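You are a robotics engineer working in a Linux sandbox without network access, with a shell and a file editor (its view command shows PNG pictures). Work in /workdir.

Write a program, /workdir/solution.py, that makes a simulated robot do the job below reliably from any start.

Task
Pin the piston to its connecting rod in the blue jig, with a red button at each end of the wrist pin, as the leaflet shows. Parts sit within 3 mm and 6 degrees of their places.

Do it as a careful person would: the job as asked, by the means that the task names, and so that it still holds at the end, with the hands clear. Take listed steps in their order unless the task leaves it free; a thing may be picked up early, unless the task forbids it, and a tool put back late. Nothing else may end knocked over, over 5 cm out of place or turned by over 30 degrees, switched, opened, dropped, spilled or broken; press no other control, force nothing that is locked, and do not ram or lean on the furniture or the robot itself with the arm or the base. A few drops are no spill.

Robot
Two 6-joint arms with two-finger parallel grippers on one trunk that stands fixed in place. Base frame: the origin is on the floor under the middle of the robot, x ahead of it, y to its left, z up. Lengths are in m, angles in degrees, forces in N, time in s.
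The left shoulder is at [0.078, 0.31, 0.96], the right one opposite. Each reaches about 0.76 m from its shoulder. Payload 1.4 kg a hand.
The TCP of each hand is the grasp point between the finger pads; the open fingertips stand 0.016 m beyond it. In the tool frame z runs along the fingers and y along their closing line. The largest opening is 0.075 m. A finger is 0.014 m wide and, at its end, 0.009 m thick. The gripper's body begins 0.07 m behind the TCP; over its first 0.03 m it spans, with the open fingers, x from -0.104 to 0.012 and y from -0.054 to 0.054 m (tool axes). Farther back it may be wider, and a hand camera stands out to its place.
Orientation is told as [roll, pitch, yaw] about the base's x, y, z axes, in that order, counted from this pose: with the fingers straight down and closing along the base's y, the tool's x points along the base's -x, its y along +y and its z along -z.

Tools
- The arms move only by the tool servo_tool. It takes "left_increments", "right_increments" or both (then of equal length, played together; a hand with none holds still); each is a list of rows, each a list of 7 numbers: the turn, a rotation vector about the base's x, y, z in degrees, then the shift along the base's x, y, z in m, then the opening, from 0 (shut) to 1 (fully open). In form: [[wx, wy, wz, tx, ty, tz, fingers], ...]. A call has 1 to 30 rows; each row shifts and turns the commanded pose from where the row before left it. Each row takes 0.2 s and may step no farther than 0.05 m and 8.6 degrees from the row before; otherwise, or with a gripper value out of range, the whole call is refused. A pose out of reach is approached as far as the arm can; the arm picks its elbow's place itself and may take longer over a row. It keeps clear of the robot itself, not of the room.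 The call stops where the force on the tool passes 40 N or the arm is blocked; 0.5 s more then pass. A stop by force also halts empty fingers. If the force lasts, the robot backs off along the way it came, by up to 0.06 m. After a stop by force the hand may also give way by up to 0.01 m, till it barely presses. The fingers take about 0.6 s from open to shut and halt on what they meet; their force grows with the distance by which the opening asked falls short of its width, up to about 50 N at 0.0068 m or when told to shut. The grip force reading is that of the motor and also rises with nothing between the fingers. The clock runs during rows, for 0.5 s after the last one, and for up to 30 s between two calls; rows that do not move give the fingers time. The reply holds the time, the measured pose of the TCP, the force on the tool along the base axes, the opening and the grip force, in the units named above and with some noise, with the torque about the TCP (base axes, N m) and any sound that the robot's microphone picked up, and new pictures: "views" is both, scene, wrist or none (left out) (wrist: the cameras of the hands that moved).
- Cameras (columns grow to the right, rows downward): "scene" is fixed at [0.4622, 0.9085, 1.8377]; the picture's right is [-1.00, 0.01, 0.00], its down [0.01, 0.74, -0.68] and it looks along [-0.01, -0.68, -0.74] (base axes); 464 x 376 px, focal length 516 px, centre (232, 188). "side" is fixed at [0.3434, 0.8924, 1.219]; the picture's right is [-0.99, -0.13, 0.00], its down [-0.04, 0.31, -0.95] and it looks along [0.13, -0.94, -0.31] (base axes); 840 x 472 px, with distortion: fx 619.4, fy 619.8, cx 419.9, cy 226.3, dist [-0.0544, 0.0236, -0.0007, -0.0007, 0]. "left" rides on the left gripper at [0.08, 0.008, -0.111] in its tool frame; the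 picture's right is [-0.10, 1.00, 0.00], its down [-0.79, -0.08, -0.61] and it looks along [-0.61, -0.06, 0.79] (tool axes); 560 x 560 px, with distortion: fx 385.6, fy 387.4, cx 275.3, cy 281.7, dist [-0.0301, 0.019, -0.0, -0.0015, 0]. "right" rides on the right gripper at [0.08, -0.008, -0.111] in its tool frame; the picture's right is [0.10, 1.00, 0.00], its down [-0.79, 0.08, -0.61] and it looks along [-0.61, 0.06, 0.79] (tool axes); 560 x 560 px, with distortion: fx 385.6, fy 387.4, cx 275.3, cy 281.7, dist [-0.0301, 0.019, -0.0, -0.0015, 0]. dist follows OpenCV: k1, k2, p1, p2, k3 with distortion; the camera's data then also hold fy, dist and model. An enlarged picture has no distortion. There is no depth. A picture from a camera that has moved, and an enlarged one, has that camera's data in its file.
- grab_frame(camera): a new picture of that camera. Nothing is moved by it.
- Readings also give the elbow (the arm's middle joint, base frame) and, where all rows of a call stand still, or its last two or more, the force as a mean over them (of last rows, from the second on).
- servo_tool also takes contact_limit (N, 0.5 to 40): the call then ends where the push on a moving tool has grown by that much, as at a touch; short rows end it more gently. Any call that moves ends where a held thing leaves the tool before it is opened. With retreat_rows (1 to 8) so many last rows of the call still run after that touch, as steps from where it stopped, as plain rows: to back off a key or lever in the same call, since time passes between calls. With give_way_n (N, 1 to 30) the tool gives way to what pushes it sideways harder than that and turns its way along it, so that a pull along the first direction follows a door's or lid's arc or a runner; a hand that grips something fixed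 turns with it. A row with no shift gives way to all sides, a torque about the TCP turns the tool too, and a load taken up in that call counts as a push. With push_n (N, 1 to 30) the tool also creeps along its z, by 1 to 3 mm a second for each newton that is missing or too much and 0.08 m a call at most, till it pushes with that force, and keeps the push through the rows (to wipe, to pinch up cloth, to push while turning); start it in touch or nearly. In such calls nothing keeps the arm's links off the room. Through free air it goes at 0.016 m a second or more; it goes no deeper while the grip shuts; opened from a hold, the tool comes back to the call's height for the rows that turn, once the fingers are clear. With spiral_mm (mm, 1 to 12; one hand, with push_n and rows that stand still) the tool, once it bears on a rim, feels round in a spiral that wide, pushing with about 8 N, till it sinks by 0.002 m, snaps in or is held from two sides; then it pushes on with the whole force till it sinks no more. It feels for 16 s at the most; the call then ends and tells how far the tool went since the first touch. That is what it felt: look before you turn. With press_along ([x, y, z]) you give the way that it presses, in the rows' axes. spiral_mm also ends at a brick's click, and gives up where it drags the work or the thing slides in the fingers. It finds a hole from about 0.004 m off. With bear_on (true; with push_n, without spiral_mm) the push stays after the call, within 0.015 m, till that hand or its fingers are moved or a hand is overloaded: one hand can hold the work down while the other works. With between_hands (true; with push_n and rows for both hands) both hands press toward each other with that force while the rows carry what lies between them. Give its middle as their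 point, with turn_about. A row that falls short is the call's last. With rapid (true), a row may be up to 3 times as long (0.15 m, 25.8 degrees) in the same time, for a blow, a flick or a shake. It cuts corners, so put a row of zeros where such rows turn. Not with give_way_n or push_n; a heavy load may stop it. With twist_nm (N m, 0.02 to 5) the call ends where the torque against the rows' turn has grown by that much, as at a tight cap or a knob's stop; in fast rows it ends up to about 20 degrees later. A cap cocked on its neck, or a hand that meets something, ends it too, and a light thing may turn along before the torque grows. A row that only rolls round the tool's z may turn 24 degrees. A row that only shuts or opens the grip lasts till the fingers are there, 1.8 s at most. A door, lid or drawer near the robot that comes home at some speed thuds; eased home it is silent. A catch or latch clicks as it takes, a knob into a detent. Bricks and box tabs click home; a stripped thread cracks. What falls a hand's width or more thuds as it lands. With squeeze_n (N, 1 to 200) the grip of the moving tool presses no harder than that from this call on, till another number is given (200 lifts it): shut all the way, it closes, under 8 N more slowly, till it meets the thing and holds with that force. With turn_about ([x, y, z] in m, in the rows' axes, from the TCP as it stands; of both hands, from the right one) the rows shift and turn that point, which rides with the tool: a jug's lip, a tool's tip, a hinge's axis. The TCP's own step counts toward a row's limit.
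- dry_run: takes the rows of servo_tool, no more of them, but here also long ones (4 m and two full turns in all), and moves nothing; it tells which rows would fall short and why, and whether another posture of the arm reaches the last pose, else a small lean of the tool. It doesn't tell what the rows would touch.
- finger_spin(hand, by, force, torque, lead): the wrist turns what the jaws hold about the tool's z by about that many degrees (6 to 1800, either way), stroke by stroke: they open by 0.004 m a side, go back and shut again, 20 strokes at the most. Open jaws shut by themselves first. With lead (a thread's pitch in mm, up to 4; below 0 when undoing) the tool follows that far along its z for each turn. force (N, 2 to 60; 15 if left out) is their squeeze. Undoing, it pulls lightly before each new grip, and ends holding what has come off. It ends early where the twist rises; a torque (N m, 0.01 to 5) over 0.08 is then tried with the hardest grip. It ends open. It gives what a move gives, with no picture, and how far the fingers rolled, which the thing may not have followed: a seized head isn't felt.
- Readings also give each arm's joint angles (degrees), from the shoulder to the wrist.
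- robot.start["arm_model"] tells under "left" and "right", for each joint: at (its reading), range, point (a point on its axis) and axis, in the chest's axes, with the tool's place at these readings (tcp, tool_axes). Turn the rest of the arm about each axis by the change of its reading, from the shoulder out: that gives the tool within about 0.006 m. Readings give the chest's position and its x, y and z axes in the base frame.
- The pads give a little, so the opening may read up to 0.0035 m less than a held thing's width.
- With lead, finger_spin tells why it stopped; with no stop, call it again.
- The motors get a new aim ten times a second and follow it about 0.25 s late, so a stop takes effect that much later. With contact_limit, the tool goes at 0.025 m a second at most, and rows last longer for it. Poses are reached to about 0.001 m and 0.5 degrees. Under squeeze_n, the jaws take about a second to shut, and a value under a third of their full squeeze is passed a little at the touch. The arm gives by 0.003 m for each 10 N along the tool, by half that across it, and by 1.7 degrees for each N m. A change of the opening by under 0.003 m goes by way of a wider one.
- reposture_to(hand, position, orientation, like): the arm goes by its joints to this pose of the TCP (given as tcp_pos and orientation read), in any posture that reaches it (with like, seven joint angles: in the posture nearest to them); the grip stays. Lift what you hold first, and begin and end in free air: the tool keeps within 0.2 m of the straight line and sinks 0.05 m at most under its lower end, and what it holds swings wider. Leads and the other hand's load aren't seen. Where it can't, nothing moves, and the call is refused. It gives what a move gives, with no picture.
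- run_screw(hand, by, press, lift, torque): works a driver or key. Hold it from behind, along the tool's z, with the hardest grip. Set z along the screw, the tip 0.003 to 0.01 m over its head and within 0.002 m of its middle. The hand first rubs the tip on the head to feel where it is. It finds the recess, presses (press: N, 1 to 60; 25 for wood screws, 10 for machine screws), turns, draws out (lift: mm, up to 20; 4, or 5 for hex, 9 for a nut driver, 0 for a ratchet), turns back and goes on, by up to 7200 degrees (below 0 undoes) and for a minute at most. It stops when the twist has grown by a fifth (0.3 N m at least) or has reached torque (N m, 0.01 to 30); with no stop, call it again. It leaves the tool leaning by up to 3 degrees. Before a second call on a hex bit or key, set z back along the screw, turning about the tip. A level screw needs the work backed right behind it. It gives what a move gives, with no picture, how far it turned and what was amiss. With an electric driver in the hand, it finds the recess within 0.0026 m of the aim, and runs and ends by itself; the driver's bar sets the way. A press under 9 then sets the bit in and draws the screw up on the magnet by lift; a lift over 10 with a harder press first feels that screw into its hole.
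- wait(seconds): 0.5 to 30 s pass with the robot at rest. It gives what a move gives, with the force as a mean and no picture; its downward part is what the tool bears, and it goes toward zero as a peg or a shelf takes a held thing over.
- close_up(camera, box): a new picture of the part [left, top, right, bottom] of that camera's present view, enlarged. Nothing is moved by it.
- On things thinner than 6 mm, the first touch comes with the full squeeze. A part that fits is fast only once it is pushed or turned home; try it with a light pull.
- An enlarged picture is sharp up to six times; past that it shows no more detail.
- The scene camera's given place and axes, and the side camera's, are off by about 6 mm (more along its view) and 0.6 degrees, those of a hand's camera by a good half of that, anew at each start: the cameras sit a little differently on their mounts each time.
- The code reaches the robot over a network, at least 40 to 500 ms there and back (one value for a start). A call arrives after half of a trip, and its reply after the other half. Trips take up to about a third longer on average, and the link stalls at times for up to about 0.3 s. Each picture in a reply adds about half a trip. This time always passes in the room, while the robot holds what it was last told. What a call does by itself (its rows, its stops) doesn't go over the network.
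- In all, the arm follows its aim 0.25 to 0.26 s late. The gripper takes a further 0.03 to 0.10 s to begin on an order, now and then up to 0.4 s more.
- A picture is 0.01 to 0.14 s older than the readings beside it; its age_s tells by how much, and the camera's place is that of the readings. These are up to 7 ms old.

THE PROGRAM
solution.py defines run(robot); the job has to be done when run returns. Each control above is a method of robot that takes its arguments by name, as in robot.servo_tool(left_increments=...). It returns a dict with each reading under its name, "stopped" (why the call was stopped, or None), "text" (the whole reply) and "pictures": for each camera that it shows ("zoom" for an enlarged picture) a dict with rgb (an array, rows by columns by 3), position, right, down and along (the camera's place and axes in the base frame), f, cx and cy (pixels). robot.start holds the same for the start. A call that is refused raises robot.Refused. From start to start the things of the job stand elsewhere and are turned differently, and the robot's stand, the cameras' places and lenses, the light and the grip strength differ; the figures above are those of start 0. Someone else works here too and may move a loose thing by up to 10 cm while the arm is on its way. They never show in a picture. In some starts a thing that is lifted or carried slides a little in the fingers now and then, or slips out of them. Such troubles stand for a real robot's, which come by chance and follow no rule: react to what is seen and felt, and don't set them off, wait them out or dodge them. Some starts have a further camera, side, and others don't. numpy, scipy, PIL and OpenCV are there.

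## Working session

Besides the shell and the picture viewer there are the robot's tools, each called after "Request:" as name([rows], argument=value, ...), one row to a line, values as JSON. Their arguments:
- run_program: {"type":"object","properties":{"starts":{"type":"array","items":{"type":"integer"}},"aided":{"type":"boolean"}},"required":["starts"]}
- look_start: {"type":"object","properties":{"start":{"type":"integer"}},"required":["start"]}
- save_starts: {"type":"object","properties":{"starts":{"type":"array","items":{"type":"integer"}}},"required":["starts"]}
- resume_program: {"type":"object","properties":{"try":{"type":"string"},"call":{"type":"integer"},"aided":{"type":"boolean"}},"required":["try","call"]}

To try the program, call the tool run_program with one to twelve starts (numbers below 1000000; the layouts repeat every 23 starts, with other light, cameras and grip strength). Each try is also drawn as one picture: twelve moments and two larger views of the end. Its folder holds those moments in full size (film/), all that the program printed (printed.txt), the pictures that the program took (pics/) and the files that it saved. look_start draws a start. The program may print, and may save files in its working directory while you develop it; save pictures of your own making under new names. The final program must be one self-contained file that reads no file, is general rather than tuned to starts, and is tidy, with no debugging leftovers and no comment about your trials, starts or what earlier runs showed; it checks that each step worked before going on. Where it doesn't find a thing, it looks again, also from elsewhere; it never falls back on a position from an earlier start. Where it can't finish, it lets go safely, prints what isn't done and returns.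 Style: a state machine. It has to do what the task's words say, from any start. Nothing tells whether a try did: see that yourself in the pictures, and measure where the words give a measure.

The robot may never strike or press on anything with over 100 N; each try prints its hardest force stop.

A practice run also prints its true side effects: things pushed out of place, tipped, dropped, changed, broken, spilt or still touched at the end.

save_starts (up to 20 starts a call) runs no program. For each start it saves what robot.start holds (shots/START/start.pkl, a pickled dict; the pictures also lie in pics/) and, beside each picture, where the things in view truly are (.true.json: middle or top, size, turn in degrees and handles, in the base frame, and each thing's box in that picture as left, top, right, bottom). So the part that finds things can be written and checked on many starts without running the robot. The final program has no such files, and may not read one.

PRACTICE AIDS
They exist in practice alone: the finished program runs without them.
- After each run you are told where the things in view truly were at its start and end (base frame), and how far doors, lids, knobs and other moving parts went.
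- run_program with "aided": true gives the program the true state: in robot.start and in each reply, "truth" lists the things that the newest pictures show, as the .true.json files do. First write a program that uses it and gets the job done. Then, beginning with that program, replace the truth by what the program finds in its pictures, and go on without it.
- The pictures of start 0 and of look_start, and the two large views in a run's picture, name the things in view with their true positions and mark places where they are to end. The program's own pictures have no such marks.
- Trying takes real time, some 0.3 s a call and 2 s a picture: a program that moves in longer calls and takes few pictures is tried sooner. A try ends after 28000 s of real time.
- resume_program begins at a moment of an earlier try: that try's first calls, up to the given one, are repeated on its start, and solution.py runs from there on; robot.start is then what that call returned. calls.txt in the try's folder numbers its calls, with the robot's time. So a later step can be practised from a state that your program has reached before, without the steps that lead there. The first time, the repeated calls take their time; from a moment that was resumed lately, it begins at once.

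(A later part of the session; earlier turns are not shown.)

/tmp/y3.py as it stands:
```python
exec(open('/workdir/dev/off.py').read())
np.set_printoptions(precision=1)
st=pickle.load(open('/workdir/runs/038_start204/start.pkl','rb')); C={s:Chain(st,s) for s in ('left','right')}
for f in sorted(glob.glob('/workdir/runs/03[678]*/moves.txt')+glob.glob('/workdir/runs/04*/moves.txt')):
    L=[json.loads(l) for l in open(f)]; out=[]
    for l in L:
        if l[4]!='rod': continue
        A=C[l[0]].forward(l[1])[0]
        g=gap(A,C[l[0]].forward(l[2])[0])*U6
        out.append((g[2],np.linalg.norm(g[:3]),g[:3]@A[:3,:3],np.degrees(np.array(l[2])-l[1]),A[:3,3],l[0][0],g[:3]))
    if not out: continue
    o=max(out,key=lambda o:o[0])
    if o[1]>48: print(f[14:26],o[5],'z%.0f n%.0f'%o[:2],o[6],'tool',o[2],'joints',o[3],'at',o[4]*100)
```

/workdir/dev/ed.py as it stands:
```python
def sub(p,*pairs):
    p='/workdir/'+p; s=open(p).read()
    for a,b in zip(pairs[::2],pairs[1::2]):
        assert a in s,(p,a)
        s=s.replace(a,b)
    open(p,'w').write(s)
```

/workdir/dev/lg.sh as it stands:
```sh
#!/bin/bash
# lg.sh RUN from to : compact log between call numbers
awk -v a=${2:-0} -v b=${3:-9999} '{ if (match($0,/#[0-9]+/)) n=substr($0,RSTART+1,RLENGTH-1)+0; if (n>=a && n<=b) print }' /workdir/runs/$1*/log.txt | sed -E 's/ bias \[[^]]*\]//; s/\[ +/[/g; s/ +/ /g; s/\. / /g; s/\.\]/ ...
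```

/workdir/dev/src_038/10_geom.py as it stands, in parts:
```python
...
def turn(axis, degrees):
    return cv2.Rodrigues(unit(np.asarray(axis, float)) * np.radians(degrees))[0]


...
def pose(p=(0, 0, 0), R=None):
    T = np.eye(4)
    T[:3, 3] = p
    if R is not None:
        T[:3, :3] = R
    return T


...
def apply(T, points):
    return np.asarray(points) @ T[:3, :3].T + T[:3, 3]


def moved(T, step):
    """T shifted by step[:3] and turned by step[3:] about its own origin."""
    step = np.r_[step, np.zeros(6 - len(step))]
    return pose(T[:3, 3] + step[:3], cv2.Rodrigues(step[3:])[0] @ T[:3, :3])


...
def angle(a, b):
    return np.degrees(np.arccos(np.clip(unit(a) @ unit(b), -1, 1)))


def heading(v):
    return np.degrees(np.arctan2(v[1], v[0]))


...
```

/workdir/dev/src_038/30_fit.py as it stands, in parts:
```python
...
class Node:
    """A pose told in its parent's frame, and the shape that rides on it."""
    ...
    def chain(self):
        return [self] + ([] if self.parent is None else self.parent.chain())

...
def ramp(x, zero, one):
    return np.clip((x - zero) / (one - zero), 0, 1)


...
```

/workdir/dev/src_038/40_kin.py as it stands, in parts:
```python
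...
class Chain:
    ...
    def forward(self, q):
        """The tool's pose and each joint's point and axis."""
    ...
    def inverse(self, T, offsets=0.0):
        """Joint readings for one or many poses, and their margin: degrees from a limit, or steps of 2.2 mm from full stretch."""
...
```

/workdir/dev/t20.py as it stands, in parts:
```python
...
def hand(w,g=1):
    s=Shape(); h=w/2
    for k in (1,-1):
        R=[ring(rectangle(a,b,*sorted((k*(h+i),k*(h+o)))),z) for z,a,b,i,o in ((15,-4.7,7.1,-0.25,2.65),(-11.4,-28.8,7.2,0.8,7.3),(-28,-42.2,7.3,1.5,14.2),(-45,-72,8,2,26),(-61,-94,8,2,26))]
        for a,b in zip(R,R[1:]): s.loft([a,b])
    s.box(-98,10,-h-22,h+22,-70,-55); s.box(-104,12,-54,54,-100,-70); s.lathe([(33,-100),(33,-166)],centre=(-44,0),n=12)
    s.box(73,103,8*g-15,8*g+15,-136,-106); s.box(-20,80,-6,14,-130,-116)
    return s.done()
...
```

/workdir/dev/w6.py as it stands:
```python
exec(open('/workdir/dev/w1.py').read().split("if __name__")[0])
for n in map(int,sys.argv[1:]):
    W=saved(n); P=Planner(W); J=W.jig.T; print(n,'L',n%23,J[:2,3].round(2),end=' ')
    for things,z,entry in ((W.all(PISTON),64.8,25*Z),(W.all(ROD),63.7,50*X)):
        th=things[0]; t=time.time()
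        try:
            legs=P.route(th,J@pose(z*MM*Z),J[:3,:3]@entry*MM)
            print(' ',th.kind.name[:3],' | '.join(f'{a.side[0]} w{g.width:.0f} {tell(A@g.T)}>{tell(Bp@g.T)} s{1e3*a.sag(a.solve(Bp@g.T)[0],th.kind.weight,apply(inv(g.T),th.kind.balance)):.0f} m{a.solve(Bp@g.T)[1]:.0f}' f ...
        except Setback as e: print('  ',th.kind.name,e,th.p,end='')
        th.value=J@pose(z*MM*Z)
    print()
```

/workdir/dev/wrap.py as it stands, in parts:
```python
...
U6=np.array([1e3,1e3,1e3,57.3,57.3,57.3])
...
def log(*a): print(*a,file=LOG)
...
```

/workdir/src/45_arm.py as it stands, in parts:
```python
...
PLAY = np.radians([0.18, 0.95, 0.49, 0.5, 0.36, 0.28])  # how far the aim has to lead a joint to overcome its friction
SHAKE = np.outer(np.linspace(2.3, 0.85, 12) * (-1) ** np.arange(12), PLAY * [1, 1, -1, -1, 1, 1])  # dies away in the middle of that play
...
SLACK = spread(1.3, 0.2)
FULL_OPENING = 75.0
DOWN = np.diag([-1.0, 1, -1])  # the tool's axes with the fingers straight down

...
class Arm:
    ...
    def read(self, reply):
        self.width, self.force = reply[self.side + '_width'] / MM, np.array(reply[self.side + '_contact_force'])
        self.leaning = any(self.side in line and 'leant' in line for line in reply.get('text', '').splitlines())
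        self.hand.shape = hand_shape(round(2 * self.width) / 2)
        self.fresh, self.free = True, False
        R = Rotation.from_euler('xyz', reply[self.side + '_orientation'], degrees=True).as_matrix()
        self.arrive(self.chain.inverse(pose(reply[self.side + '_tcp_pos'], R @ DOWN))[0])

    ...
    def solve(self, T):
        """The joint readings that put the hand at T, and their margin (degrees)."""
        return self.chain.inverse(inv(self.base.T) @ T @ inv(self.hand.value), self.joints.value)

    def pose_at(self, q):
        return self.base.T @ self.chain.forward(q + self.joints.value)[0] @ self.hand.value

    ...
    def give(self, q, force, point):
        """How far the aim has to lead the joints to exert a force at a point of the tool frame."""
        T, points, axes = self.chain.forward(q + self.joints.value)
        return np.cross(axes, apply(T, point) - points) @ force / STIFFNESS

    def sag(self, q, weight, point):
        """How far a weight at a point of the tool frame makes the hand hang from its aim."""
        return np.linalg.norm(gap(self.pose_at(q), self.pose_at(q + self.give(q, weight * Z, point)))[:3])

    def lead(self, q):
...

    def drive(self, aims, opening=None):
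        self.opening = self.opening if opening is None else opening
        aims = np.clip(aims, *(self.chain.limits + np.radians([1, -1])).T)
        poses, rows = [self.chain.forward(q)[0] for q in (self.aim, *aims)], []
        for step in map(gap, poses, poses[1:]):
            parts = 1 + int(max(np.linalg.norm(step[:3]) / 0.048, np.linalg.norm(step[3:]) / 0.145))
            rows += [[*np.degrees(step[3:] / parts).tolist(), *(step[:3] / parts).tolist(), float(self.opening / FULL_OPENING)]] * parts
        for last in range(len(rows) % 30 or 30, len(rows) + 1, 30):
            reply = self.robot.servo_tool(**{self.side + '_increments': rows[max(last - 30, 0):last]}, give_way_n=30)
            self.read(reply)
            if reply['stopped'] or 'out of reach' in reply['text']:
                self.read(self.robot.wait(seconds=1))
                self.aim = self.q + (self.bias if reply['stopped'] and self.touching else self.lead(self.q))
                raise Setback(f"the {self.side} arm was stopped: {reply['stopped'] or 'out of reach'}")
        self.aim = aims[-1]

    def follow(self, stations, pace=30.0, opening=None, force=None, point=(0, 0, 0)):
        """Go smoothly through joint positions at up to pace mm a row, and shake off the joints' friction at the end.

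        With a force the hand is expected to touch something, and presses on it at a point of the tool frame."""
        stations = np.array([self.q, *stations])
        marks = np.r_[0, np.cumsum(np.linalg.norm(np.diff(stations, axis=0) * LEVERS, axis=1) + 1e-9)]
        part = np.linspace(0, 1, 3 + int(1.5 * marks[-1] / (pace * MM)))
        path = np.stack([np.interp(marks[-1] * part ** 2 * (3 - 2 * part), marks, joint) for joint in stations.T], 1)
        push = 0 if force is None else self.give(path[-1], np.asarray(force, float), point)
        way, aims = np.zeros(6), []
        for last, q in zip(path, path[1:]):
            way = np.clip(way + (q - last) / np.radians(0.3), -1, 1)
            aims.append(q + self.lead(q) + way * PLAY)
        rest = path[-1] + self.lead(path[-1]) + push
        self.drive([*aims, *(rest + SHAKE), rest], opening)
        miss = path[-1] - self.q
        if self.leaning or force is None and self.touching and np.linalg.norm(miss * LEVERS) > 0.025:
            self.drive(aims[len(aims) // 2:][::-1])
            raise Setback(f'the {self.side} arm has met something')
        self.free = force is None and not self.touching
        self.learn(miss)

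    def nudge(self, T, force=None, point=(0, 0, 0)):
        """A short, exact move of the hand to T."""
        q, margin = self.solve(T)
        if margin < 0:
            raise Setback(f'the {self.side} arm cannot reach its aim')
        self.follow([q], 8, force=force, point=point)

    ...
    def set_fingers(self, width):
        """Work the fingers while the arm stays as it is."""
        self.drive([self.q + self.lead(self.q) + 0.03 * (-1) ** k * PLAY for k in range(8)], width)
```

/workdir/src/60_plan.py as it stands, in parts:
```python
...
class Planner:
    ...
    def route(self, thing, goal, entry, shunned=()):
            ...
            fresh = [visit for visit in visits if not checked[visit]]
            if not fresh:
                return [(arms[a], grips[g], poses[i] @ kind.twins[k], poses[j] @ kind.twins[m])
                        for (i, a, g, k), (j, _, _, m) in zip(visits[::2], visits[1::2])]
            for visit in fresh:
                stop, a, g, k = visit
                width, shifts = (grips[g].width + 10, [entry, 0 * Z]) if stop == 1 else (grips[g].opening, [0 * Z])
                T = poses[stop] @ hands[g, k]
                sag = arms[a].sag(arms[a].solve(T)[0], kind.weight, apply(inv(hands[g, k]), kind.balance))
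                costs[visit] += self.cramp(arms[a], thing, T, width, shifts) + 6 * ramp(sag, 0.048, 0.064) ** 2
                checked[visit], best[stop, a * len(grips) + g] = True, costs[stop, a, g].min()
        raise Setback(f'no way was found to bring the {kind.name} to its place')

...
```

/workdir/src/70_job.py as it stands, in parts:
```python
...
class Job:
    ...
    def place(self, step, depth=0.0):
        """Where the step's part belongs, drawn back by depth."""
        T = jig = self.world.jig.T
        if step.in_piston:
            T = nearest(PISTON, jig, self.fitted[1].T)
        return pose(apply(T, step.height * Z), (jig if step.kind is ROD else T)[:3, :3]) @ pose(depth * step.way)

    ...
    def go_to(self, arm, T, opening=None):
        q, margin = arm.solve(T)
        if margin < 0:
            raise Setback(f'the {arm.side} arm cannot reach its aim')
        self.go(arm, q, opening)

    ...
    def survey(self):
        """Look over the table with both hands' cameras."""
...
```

```bash
cd /workdir; W=190 dev/lg.sh 044_start227 196 330 | grep -vE "^ look|offset" | sed -n '1,22p;40,200p' | grep -E "move|==|!!" | cut -c1-150; W=190 dev/lg.sh 044_start227 436 504 | grep -E "move|==|!!|offset"| cut -c1-150
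```

```text
 move #196 r want [0 -0.9 -18.4] left [1.7 0.2 1.1] 0.6d F [-1.8 -0.3 0.2] w40.8
 move #199 r want [0 0 50] left [0.4 0.6 1 ] 0.1d F [-1.8 -1 -5.5] w25.0
== carry #199 t=683 cpu=122 step 2
== park #200 t=683 cpu=124 step 2
 move #203 r want [-59 64 5.2] left [-0.7 -0.9 1.5] 0.7d F [1.3 1.1 -6.3] w25.0
 !! 205 stopped in row 16 (right hand): the held thing left the tool; the commanded pose is now the measured one None
 move #206 r want [-3.3 -2.5 -33.7] left [-4.7 5.2 -13.3] 1.6d F [0.8 -0.8 0 ] w0.1
== recover #206 t=707 cpu=125 step 2
 move #208 r want [-0.2 1.1 35 ] left [2 -0.9 0.7] 0.6d F [0 -0.1 -0.3] w0.1
== survey #208 t=714 cpu=126 step 2
 move #210 r want [-182.1 -209.4 186.9] left [2.5 -0.8 -0.1] 0.7d F [-1.3 -0.3 -1.1] w74.9
 move #212 l want [159.3 -228.2 -11.5] left [-0.9 -2.3 -2 ] 0.2d F [-2.5 1 -1.2] w74.8
 move #215 l want [19.7 229.6 -0.9] left [0.2 -0.6 -0.9] 0.3d F [0.8 -0.8 0.2] w74.8
 move #242 r want [-30.5 29.6 8.7] left [0.8 -1.2 -0.1] 0.5d F [-0.2 0.9 -0.9] w74.9
== choose #242 t=843 cpu=147 step 2
== fetch #242 t=843 cpu=147 step 2
 move #244 r want [108.4 165.2 -211 ] left [0.7 0.8 1.1] 0.5d F [-0.3 -0.2 0.8] w66.2
 move #247 r want [9.2 -0.4 -29.7] left [0.4 0.9 1.7] 0.3d F [-0.7 -0.3 -0.2] w66.2
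 move #249 r want [5.9 -2.5 -15.9] left [0.9 -1.8 0.7] 0.2d F [-0.8 -0.9 0 ] w66.2
 !! 253 stopped in row 16 (right hand): the held thing left the tool; the commanded pose is now the measured one None
 move #254 r want [0 0 50] left [-26.4 -13.2 -21.9] 7.6d F [-0.3 0.4 -0.4] w0.0
== recover #254 t=899 cpu=149 step 2
== survey #255 t=902 cpu=149 step 2
 move #257 r want [-171.9 -187.3 167.8] left [2.6 0.1 0.5] 0.2d F [-0.3 0.7 -0.7] w74.8
 move #259 l want [117.7 -151.3 10.2] left [1 -0.4 1.7] 0.3d F [0.4 0 -0.2] w74.8
 move #262 l want [111 99.4 -43.9] left [0.6 0.1 -0.9] 0.6d F [3 0.3 0.6] w74.8
 move #266 l want [-130.2 -210.2 14.1] left [-0.4 0.3 0.9] 0.5d F [0.1 -1.1 0.3] w74.8
 move #269 l want [-80.2 40.8 10.6] left [0.2 0 1.3] 0.3d F [0 -1.3 -0.2] w74.8
 move #272 l want [20.7 149 20 ] left [-1.1 1.2 0.2] 0.3d F [-2.1 0 -1.8] w74.8
 move #274 l want [-40.4 70.6 -8.9] left [-0.3 -0.2 -1.2] 0.3d F [-0.1 0.9 1.4] w74.8
 move #276 r want [122.6 150.1 10.5] left [1.7 0.9 2.2] 0.3d F [-0.1 -1.2 -0.4] w74.8
 move #279 r want [110.4 -99.6 -42.1] left [1.3 -0.6 -1.6] 0.6d F [0.2 0.3 0.2] w74.8
 move #283 r want [-128.5 210.3 14.3] left [-1.4 -0.7 -1.3] 0.7d F [0.5 -0.6 0.2] w74.8
 move #286 r want [-81.3 -40.7 9 ] left [0.9 -1 -0.6] 0.8d F [0.6 0.5 0.7] w74.8
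 move #289 r want [20.3 -151.5 20.2] left [0.9 0.9 -0.2] 0.2d F [-0.2 0.3 -0.8] w74.8
 move #291 r want [-38.1 -68.9 -10.6] left [-0.4 0 0 ] 0.2d F [0 -0.1 0 ] w74.8
== choose #291 t=1027 cpu=170 step 2
== fetch #291 t=1027 cpu=170 step 2
 move #293 r want [104.4 169.9 -210.3] left [0.2 1 2.2] 0.2d F [-0.1 -0.8 -0.3] w66.2
 move #296 r want [9.2 -0.1 -30.1] left [1.4 -0.1 -0.1] 0.6d F [1.1 -0.1 -1 ] w66.2
 move #298 r want [7.9 -1 -15.7] left [-2.2 -0.7 -0.2] 0.5d F [-1.7 0.1 1.1] w66.2
 move #302 r want [0 0 50] left [1.1 0.3 1.1] 0.2d F [0.2 0.1 -5.7] w51.7
== carry #302 t=1086 cpu=172 step 2
== present #303 t=1086 cpu=173 step 2
 !! 306 stopped in row 30 (right hand): the arm was blocked; the commanded pose is now the measured one None
 move #307 r want [185.4 130.9 31.1] left [11.4 11.5 16.4] 3.8d F [-0.4 -0.7 -1.4] w51.6
== recover #307 t=1106 cpu=173 step 2
 move #309 r want [-5.9 0.2 19.1] left [-11.5 -6.8 -5.5] 2.9d F [-1.8 -0.2 -6.4] w51.6
== carry #309 t=1112 cpu=173 step 2
== present #310 t=1112 cpu=174 step 2
 move #311 r want [1 0.7 -10.3] left [-5.3 -2.1 -3.7] 1.4d F [3.3 1.8 -5.5] w51.6
 move #313 l want [253.5 -91.5 -27.3] left [0.9 -0.2 2.7] 0.4d F [-0.6 -1.1 -1.3] w74.8
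 !! 318 stopped in row 21 (right hand): the arm was blocked; the commanded pose is now the measured one None
 move #319 r want [-2.3 2.2 -29.3] left [1.1 0.6 3.1] 0.5d F [0.2 0.3 -0.1] w51.6
== recover #319 t=1138 cpu=177 step 2
 move #321 r want [-6.3 0.2 19 ] left [-1.7 1.8 3.8] 0.3d F [-1.2 -0.2 -6.7] w51.6
== carry #321 t=1145 cpu=178 step 2
== present #322 t=1145 cpu=178 step 2
 !! 323 stopped in row 16 (right hand): the arm was blocked; the commanded pose is now the measured one None
 move #324 r want [2.7 -2.4 11.3] left [18.2 9.6 19.6] 5.4d F [-0.4 0.8 -0.9] w51.7
== recover #324 t=1151 cpu=178 step 2
 !! 326 stopped in row 18 (right hand): the arm was blocked; the commanded pose is now the measured one None
 move #327 r want [-6.1 0.2 19 ] left [4.1 2.7 17.4] 2.9d F [0.8 0.7 -3.8] w51.7
== recover #327 t=1160 cpu=178 step 2
 move #329 r want [-5.7 0.4 19.2] left [4.8 3.8 17.1] 1.9d F [-3.9 -2.5 -5.3] w51.7
== put_back #329 t=1166 cpu=178 step 2
 move #438 r want [0 0 50] left [1.4 1.3 2.9] 0.5d F [0.6 0.4 -6 ] w52.0
== carry #438 t=1603 cpu=230 step 2
== present #439 t=1603 cpu=230 step 2
 move #442 r want [200.5 126.9 31.4] left [-3 3.1 2 ] 0.8d F [-3.7 -1.6 -6.1] w52.0
 move #444 l want [158.5 -136.2 34.9] left [0 -1.7 0.9] 0.3d F [-0.5 -0.4 -0.9] w74.8
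 offset depth 56.4 (mouth 36) aside [0 -2.1 18.2] tilt 1.0
 move #449 r want [3.4 7.5 -20.3] left [-0.1 -1.2 0.1] 0.1d F [-0.5 -0.6 -6.6] w52.0
 offset depth 49.6 (mouth 36) aside [0 -0.4 0 ] tilt 0.3
== slide #451 t=1638 cpu=235 step 2
 move #452 r want [0.1 8.3 0.5] left [-0.6 0.3 -0.7] 0.3d F [-2.4 -1.7 -6 ] w52.0
 offset depth 40.8 (mouth 36) aside [0 -1.4 -0.1] tilt 0.2
 !! 455 stopped in row 16 (right hand): the arm was blocked; the commanded pose is now the measured one None
 move #456 r want [1.1 -0.5 0.4] left [1.3 1.2 3 ] 0.7d F [1.9 1.7 -1.7] w52.0
== recover #456 t=1651 cpu=236 step 2
 offset depth 42.7 (mouth 36) aside [0 0.9 -1.2] tilt 0.2
 move #458 r want [-6.1 0.1 19.1] left [0.9 -0.7 3.9] 0.4d F [1.6 0.9 -6.5] w52.0
== carry #458 t=1658 cpu=236 step 2
== present #459 t=1658 cpu=238 step 2
 move #460 r want [5.5 -10.4 11.1] left [0.7 -0.3 -0.1] 0.1d F [-1.8 -0.1 -6.8] w52.0
 move #462 l want [123.4 60.1 -153 ] left [2.2 2.5 2.9] 0.3d F [0 -1.1 0 ] w74.8
 offset depth 50.6 (mouth 36) aside [0 -2.3 24.9] tilt 0.5
 !! 467 stopped in row 22 (right hand): the arm was blocked; the commanded pose is now the measured one None
 move #468 r want [1.4 2.4 -25.2] left [2.6 2.1 2.5] 0.8d F [0.5 0.5 -0.2] w52.0
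== recover #468 t=1683 cpu=240 step 2
 offset depth 51.0 (mouth 36) aside [0 1 0.7] tilt 0.3
 move #470 r want [-6.1 0.2 19.1] left [-2.6 0.5 2.3] 0.5d F [-1.7 -1.1 -5.9] w52.0
== carry #470 t=1689 cpu=240 step 2
== present #471 t=1689 cpu=242 step 2
 move #472 r want [2.9 -1 7.4] left [-0.5 0.2 -1.4] 0.3d F [0.1 -0.5 -6.3] w52.0
 move #474 l want [-27.4 -16 92.2] left [1.2 0 2 ] 0.4d F [-4.6 0 -2.8] w74.8
 offset depth 52.8 (mouth 36) aside [0 -1 26] tilt 0.2
 move #479 r want [0.8 4.4 -25.6] left [0 -0.3 0.5] 0.1d F [-7.3 -4.6 -5.2] w52.0
 offset depth 50.4 (mouth 36) aside [0 1.5 0.6] tilt 0.4
 move #482 r want [-1.2 2 -0.5] left [-1.6 -1.5 2.1] 0.4d F [1.6 0.6 -6.2] w52.0
 offset depth 48.0 (mouth 36) aside [0 1 -0.6] tilt 0.4
== slide #484 t=1716 cpu=247 step 2
 move #485 r want [-0.9 6.7 1.2] left [0.4 0.1 0.2] 0.1d F [-1.3 -0.3 -7.2] w52.0
 offset depth 42.1 (mouth 36) aside [0 0.2 -0.6] tilt 0.1
 move #488 r want [0 0.7 0.6] left [-0.1 1.2 1 ] 0.1d F [2.1 1.2 -5.4] w52.0
 offset depth 41.0 (mouth 36) aside [0 -0.2 -0.2] tilt 0.1
 move #491 r want [0.3 15 0.6] left [-0.5 0.8 -1.3] 0.1d F [-2.5 -1.5 -5.9] w52.0
 offset depth 26.8 (mouth 36) aside [0 -0.8 -0.2] tilt 0.2
 move #494 r want [1 14.8 -0.2] left [-1.2 -0.6 0.1] 0.2d F [3.6 4 -4.7] w52.0
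 offset depth 11.2 (mouth 36) aside [0 -0.8 -0.3] tilt 0.3
== centre #496 t=1741 cpu=253 step 2
 move #497 r want [0.5 11.4 0.8] left [0.1 1.9 -1 ] 0.3d F [6.9 5.6 -6.1] w52.0
 offset depth 2.0 (mouth 36) aside [0 -0.9 -0.3] tilt 0.4
 !! 500 stopped in row 15 (right hand): the arm was blocked; the commanded pose is now the measured one None
 move #501 r want [0.7 2 -0.4] left [1.8 0.1 2.8] 0.7d F [2 0.7 -0.9] w52.0
== give_up #501 t=1755 cpu=254 step 2
 offset depth 0.0 (mouth 36) aside [0 -2.2 -3.6] tilt 0.7
 move #504 r want [-14.9 0.4 47.7] left [-0.4 -1.1 -0.7] 0.2d F [-3 -2.4 -1 ] w63.5
== finish #504 t=1765 cpu=254 step 2
```

```bash
cd /workdir; grep stock runs/043_start191/log.txt | cut -c150-400; sed -n '440,446p' runs/044_start227/calls.txt | cut -c1-400; export OMP_NUM_THREADS=1; sed "s#glob.glob('/workdir/runs/03\[678\]\*/moves.txt')+glob.glob('/workdir/runs/04\*/moves.txt')#glob.glob('/workdir/runs/044*/moves.txt')#; s/o\[1\]>48/o[1]>40/" /tmp/y3.py > dev/y3.py; timeout 300 python3 dev/y3.py; grep -E "move #(442|449|452|458|460|472|479|482|485|488|491|494|497) " runs/044_start227/log.txt | sed -E 's/want.*bias/bias/'
```

```text
 178.5 753.9] up1; button [451.  212.  740.4] up87; pin [320.6 104.5 760.2] up0; rod [343.4 -14.  741. ] up0;
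440 1608.0 s servo_tool
441 1614.5 s servo_tool
442 1621.1 s servo_tool
443 1623.7 s servo_tool
444 1630.3 s servo_tool
445 1630.3 s grab_frame
446 1630.5 s grab_frame
044_start207 r z41 n52 [29.5 11.6 41.2] tool [-45.3  14.9 -20.7] joints [-0.1 -2.8 -1.3 -4.7 -0.6  0.5] at [ 57.3 -12.4  80.5]
044_start208 r z51 n61 [27.1 17.6 51.4] tool [-54.5  18.2 -19.8] joints [ 0.2 -2.9 -1.5 -5.2  0.8  1.4] at [57.2 -3.  81.3]
044_start212 r z38 n50 [29.1 13.4 38.1] tool [-44.4  12.6 -18.6] joints [-0.3 -2.5 -1.8 -4.1 -0.1  0.8] at [51.9 -7.6 80.7]
044_start214 r z44 n54 [25.6 17.5 44.2] tool [-47.8  15.7 -19.5] joints [-0.1 -2.8 -1.3 -4.7  0.7  1. ] at [51.9  0.5 81.1]
044_start221 r z48 n58 [27.5 17.6 47.6] tool [-50.6  17.4 -21.6] joints [ 0.  -2.7 -1.7 -4.9  0.2  0.9] at [57.  -2.2 81. ]
044_start223 r z44 n52 [25.5 13.7 43.6] tool [-45.   18.8 -18.9] joints [-0.  -2.7 -1.3 -4.5 -0.4  0.9] at [56.9 -7.6 82.4]
044_start225 r z44 n54 [26.5 17.2 43.8] tool [-47.4  19.8 -16.7] joints [ 0.  -2.7 -1.2 -5.2  0.6  0.5] at [52.1 -2.1 81. ]
044_start227 r z52 n59 [24.1 15.7 52.1] tool [-50.4  21.8 -22.8] joints [ 0.1 -2.9 -2.  -4.2  0.4  0.4] at [56.4 -1.3 84.5]
044_start228 r z47 n57 [27.2 17.9 46.6] tool [-47.1  22.8 -22.3] joints [ 0.2 -2.7 -1.7 -4.8  0.6  1.1] at [57.  -2.6 80.8]
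044_start229 r z43 n53 [23.9 17.7 43.4] tool [-44.7  23.8 -14.3] joints [-0.1 -2.6 -1.3 -4.9  1.6  0.5] at [46.1  3.9 82.1]
  move #442 r bias [ 0.1 -0.1 -0.5  0.4 -0.2 -0.2] F [-3.7 -1.6 -6.1] w52.0
  move #449 r bias [-0.  -0.1 -0.2  0.2 -0.2 -0.2] F [-0.5 -0.6 -6.6] w52.0
  move #452 r bias [ 0.1  0.2 -0.4  0.2  0.  -0.1] F [-2.4 -1.7 -6. ] w52.0
  move #458 r bias [-0.1 -0.4 -0.4  0.3 -0.2 -0.5] F [ 1.6  0.9 -6.5] w52.0
  move #460 r bias [-0.1 -0.4 -0.4  0.2 -0.2 -0.4] F [-1.8 -0.1 -6.8] w52.0
  move #472 r bias [-0.  -0.3 -0.5  0.5 -0.3 -0.5] F [ 0.1 -0.5 -6.3] w52.0
  move #479 r bias [ 0.  -0.5 -0.2  0.3 -0.3 -0.4] F [-7.3 -4.6 -5.2] w52.0
  move #482 r bias [ 0.1 -0.5 -0.2  0.5 -0.3 -0.2] F [ 1.6  0.6 -6.2] w52.0
  move #485 r bias [ 0.1 -0.1 -0.5  0.4 -0.3 -0.2] F [-1.3 -0.3 -7.2] w52.0
  move #488 r bias [ 0.2 -0.3 -0.2  0.5 -0.2 -0.3] F [ 2.1  1.2 -5.4] w52.0
  move #491 r bias [ 0.2 -0.3 -0.1  0.1 -0.3 -0.3] F [-2.5 -1.5 -5.9] w52.0
  move #494 r bias [ 0.1 -0.3 -0.4  0.5 -0.4 -0.4] F [ 3.6  4.  -4.7] w52.0
  move #497 r bias [ 0.3 -0.1 -0.5  0.2 -0.2 -0.2] F [ 6.9  5.6 -6.1] w52.0
```

```bash
cd /workdir; cat > /tmp/e.py <<'E'
import sys; sys.path.insert(0,'dev')
from ed import sub
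sub('src/45_arm.py',"""    def drive(self, aims, opening=None):
""","""    def ease(self, q):
        \"\"\"The part of a heavy load's lead that is left to the joints' friction at rest, as a long lead is taken for a blocked arm.\"\"\"
        lead = self.lead(q) - self.bias
        return EASE * ramp(self.sag(q, lead), 0.035, 0.045) * np.clip(lead / 3, -PLAY, PLAY)

    def drive(self, aims, opening=None):
""",
"""    def sag(self, q, weight, point):
        \"\"\"How far a weight at a point of the tool frame makes the hand hang from its aim.\"\"\"
        return np.linalg.norm(gap(self.pose_at(q), self.pose_at(q + self.give(q, weight * Z, point)))[:3])
""","""    def sag(self, q, lead):
        \"\"\"How far the hand hangs from an aim that leads the joints by so much.\"\"\"
        return np.linalg.norm(self.pose_at(q + lead)[:3, 3] - self.pose_at(q)[:3, 3])
""",
"self.drive([*aims, *(rest + SHAKE), rest], opening)","self.drive([*aims, *(rest + SHAKE), rest, rest - self.ease(path[-1])], opening)",
"self.q + self.lead(self.q) + 0.03","self.q + self.lead(self.q) - self.ease(self.q) + 0.03",
"FULL_OPENING = 75.0\n","EASE = 0.7\nFULL_OPENING = 75.0\n")
sub('src/60_plan.py',"""                sag = arms[a].sag(arms[a].solve(T)[0], kind.weight, apply(inv(hands[g, k]), kind.balance))
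""","""                q = arms[a].solve(T)[0]
                sag = arms[a].sag(q, arms[a].give(q, kind.weight * Z, apply(inv(hands[g, k]), kind.balance)))
""")
E
python3 /tmp/e.py; sed -i 's/a.sag(a.solve(Bp@g.T)\[0\],th.kind.weight,apply(inv(g.T),th.kind.balance))/a.sag(a.solve(Bp@g.T)[0],a.give(a.solve(Bp@g.T)[0],th.kind.weight*Z,apply(inv(g.T),th.kind.balance)))/' dev/w6.py
cat > dev/s24.py <<'E'
J=JOB; W=J.world; R=W.robot; A=W.arms[1]
CMD=[A.chain.forward(A.q)[0]]
class Sw:
    def __init__(s,r): s.r=r
    def __getattr__(s,n): return getattr(s.r,n)
    def servo_tool(s,**k):
        for row in k.get('right_increments',[]): CMD[0]=moved(CMD[0],np.r_[row[3:6],np.radians(row[:3])])
        return s.r.servo_tool(**k)
R.r=Sw(R.r)
def show(tag,q):
    g=gap(A.chain.forward(q)[0],CMD[0])*U6; g2=gap(A.chain.forward(q)[0],A.chain.forward(A.aim)[0])*U6
    log('---',tag,R.n,'p',A.hand.p*1e3,'lag',g[:3],f'|{np.linalg.norm(g[:3]):.1f} {np.linalg.norm(g[3:]):.1f}| thought {np.linalg.norm(g2[:3]):.1f}','j',np.degrees(A.chain.inverse(CMD[0])[0]-q),'F',A.force)
J.survey(); J.fitted=[W.all(BUTTON)[0],Node(J.place(STEPS[1]))]; J.part=W.all(ROD)[0]
state=J.fetch
while state!=J.present: state=state()
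show('held',A.q)
lean0=angle(A.hand.T[:3,2],-Z); R0=A.hand.T[:3,:3]; R0=turn(Z,-heading(R0[:3,2]))@R0
def at(x,y,lean,course=0): return pose([x,y,0.86],turn(Z,course)@turn(Y,lean0-lean)@R0)
for EASE,x,y,course in ((0,0.54,0.0,0),(0.7,0.54,0.0,0),(0,0.48,-0.2,0),(0.7,0.48,-0.2,0),(0,0.58,-0.3,0),(0.7,0.58,-0.3,0)):
    log('MODE',EASE,x,y)
    try:
        J.go_to(A,at(x-0.04,y-0.04,28))
        for lean in range(32,72,3):
            T=at(x,y,lean); q=A.solve(T)[0]
            A.nudge(T); show(f'lean {lean} left {gap(A.hand.T,T)[:3]*1e3}',A.q)
        q0=A.q; A.read(R.wait(seconds=10)); log('creep',gap(A.chain.forward(q0)[0],A.chain.forward(A.q)[0])*U6)
    except Setback as e:
        log('STOP',e); show(f'lean {lean}',q); CMD[0]=A.chain.forward(q)[0]; show('after',A.q); A.aim=q
E
dev/mk.sh '{"script":"/workdir/dev/s24.py"}'
```

```text
built 2280 {"script":"/workdir/dev/s24.py"}
```

Request:
run_program(starts=[214], aided=true)

```text
start 214: the program ran to its end; ended at 865 s after 163 calls; force stops 0; side effects: new rod is still touched; picture: runs/045_start214/film.png
truly, at the start (base frame, m): red pin button middle [0.461, 0.208, 0.741], turned -95.0 degrees; forged piston middle [0.518, 0.348, 0.78], turned -2.0 degrees; bushed connecting rod middle [0.369, -0.091, 0.742], turned -16.0 degrees; steel wrist pin middle [0.331, 0.1, 0.761], turned -19.0 degrees; red pin button middle [0.464, 0.044, 0.739], turned -80.0 degrees; scrap tray middle [0.425, 0.53, 0.744], turned -90.0 degrees; black cover nut middle [0.507, 0.677, 0.827], turned -90.0 degrees; black cover nut middle [0.542, 0.677, 0.827], turned -90.0 degrees; gold pump cover middle [0.525, 0.72, 0.814], turned -90.0 degrees; blue gear housing middle [0.525, 0.72, 0.792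], turned -90.0 degrees; rusty gear middle [0.575, 0.57, 0.764], turned -90.0 degrees; black cover nut middle [0.525, 0.766, 0.827], turned -90.0 degrees; gear carton middle [0.575, 0.57, 0.74], turned -90.0 degrees
truly, at the end (base frame, m): red pin button middle [0.461, 0.208, 0.741], turned -95.0 degrees; forged piston middle [0.518, 0.348, 0.78], turned -2.0 degrees; bushed connecting rod middle [0.633, -0.234, 0.864], turned -89.0 degrees; steel wrist pin middle [0.331, 0.1, 0.761], turned -19.0 degrees; red pin button middle [0.464, 0.044, 0.739], turned -80.0 degrees; piston leaflet middle [0.777, 0.018, 0.863], turned -105.0 degrees; scrap tray middle [0.425, 0.53, 0.744], turned -90.0 degrees
```

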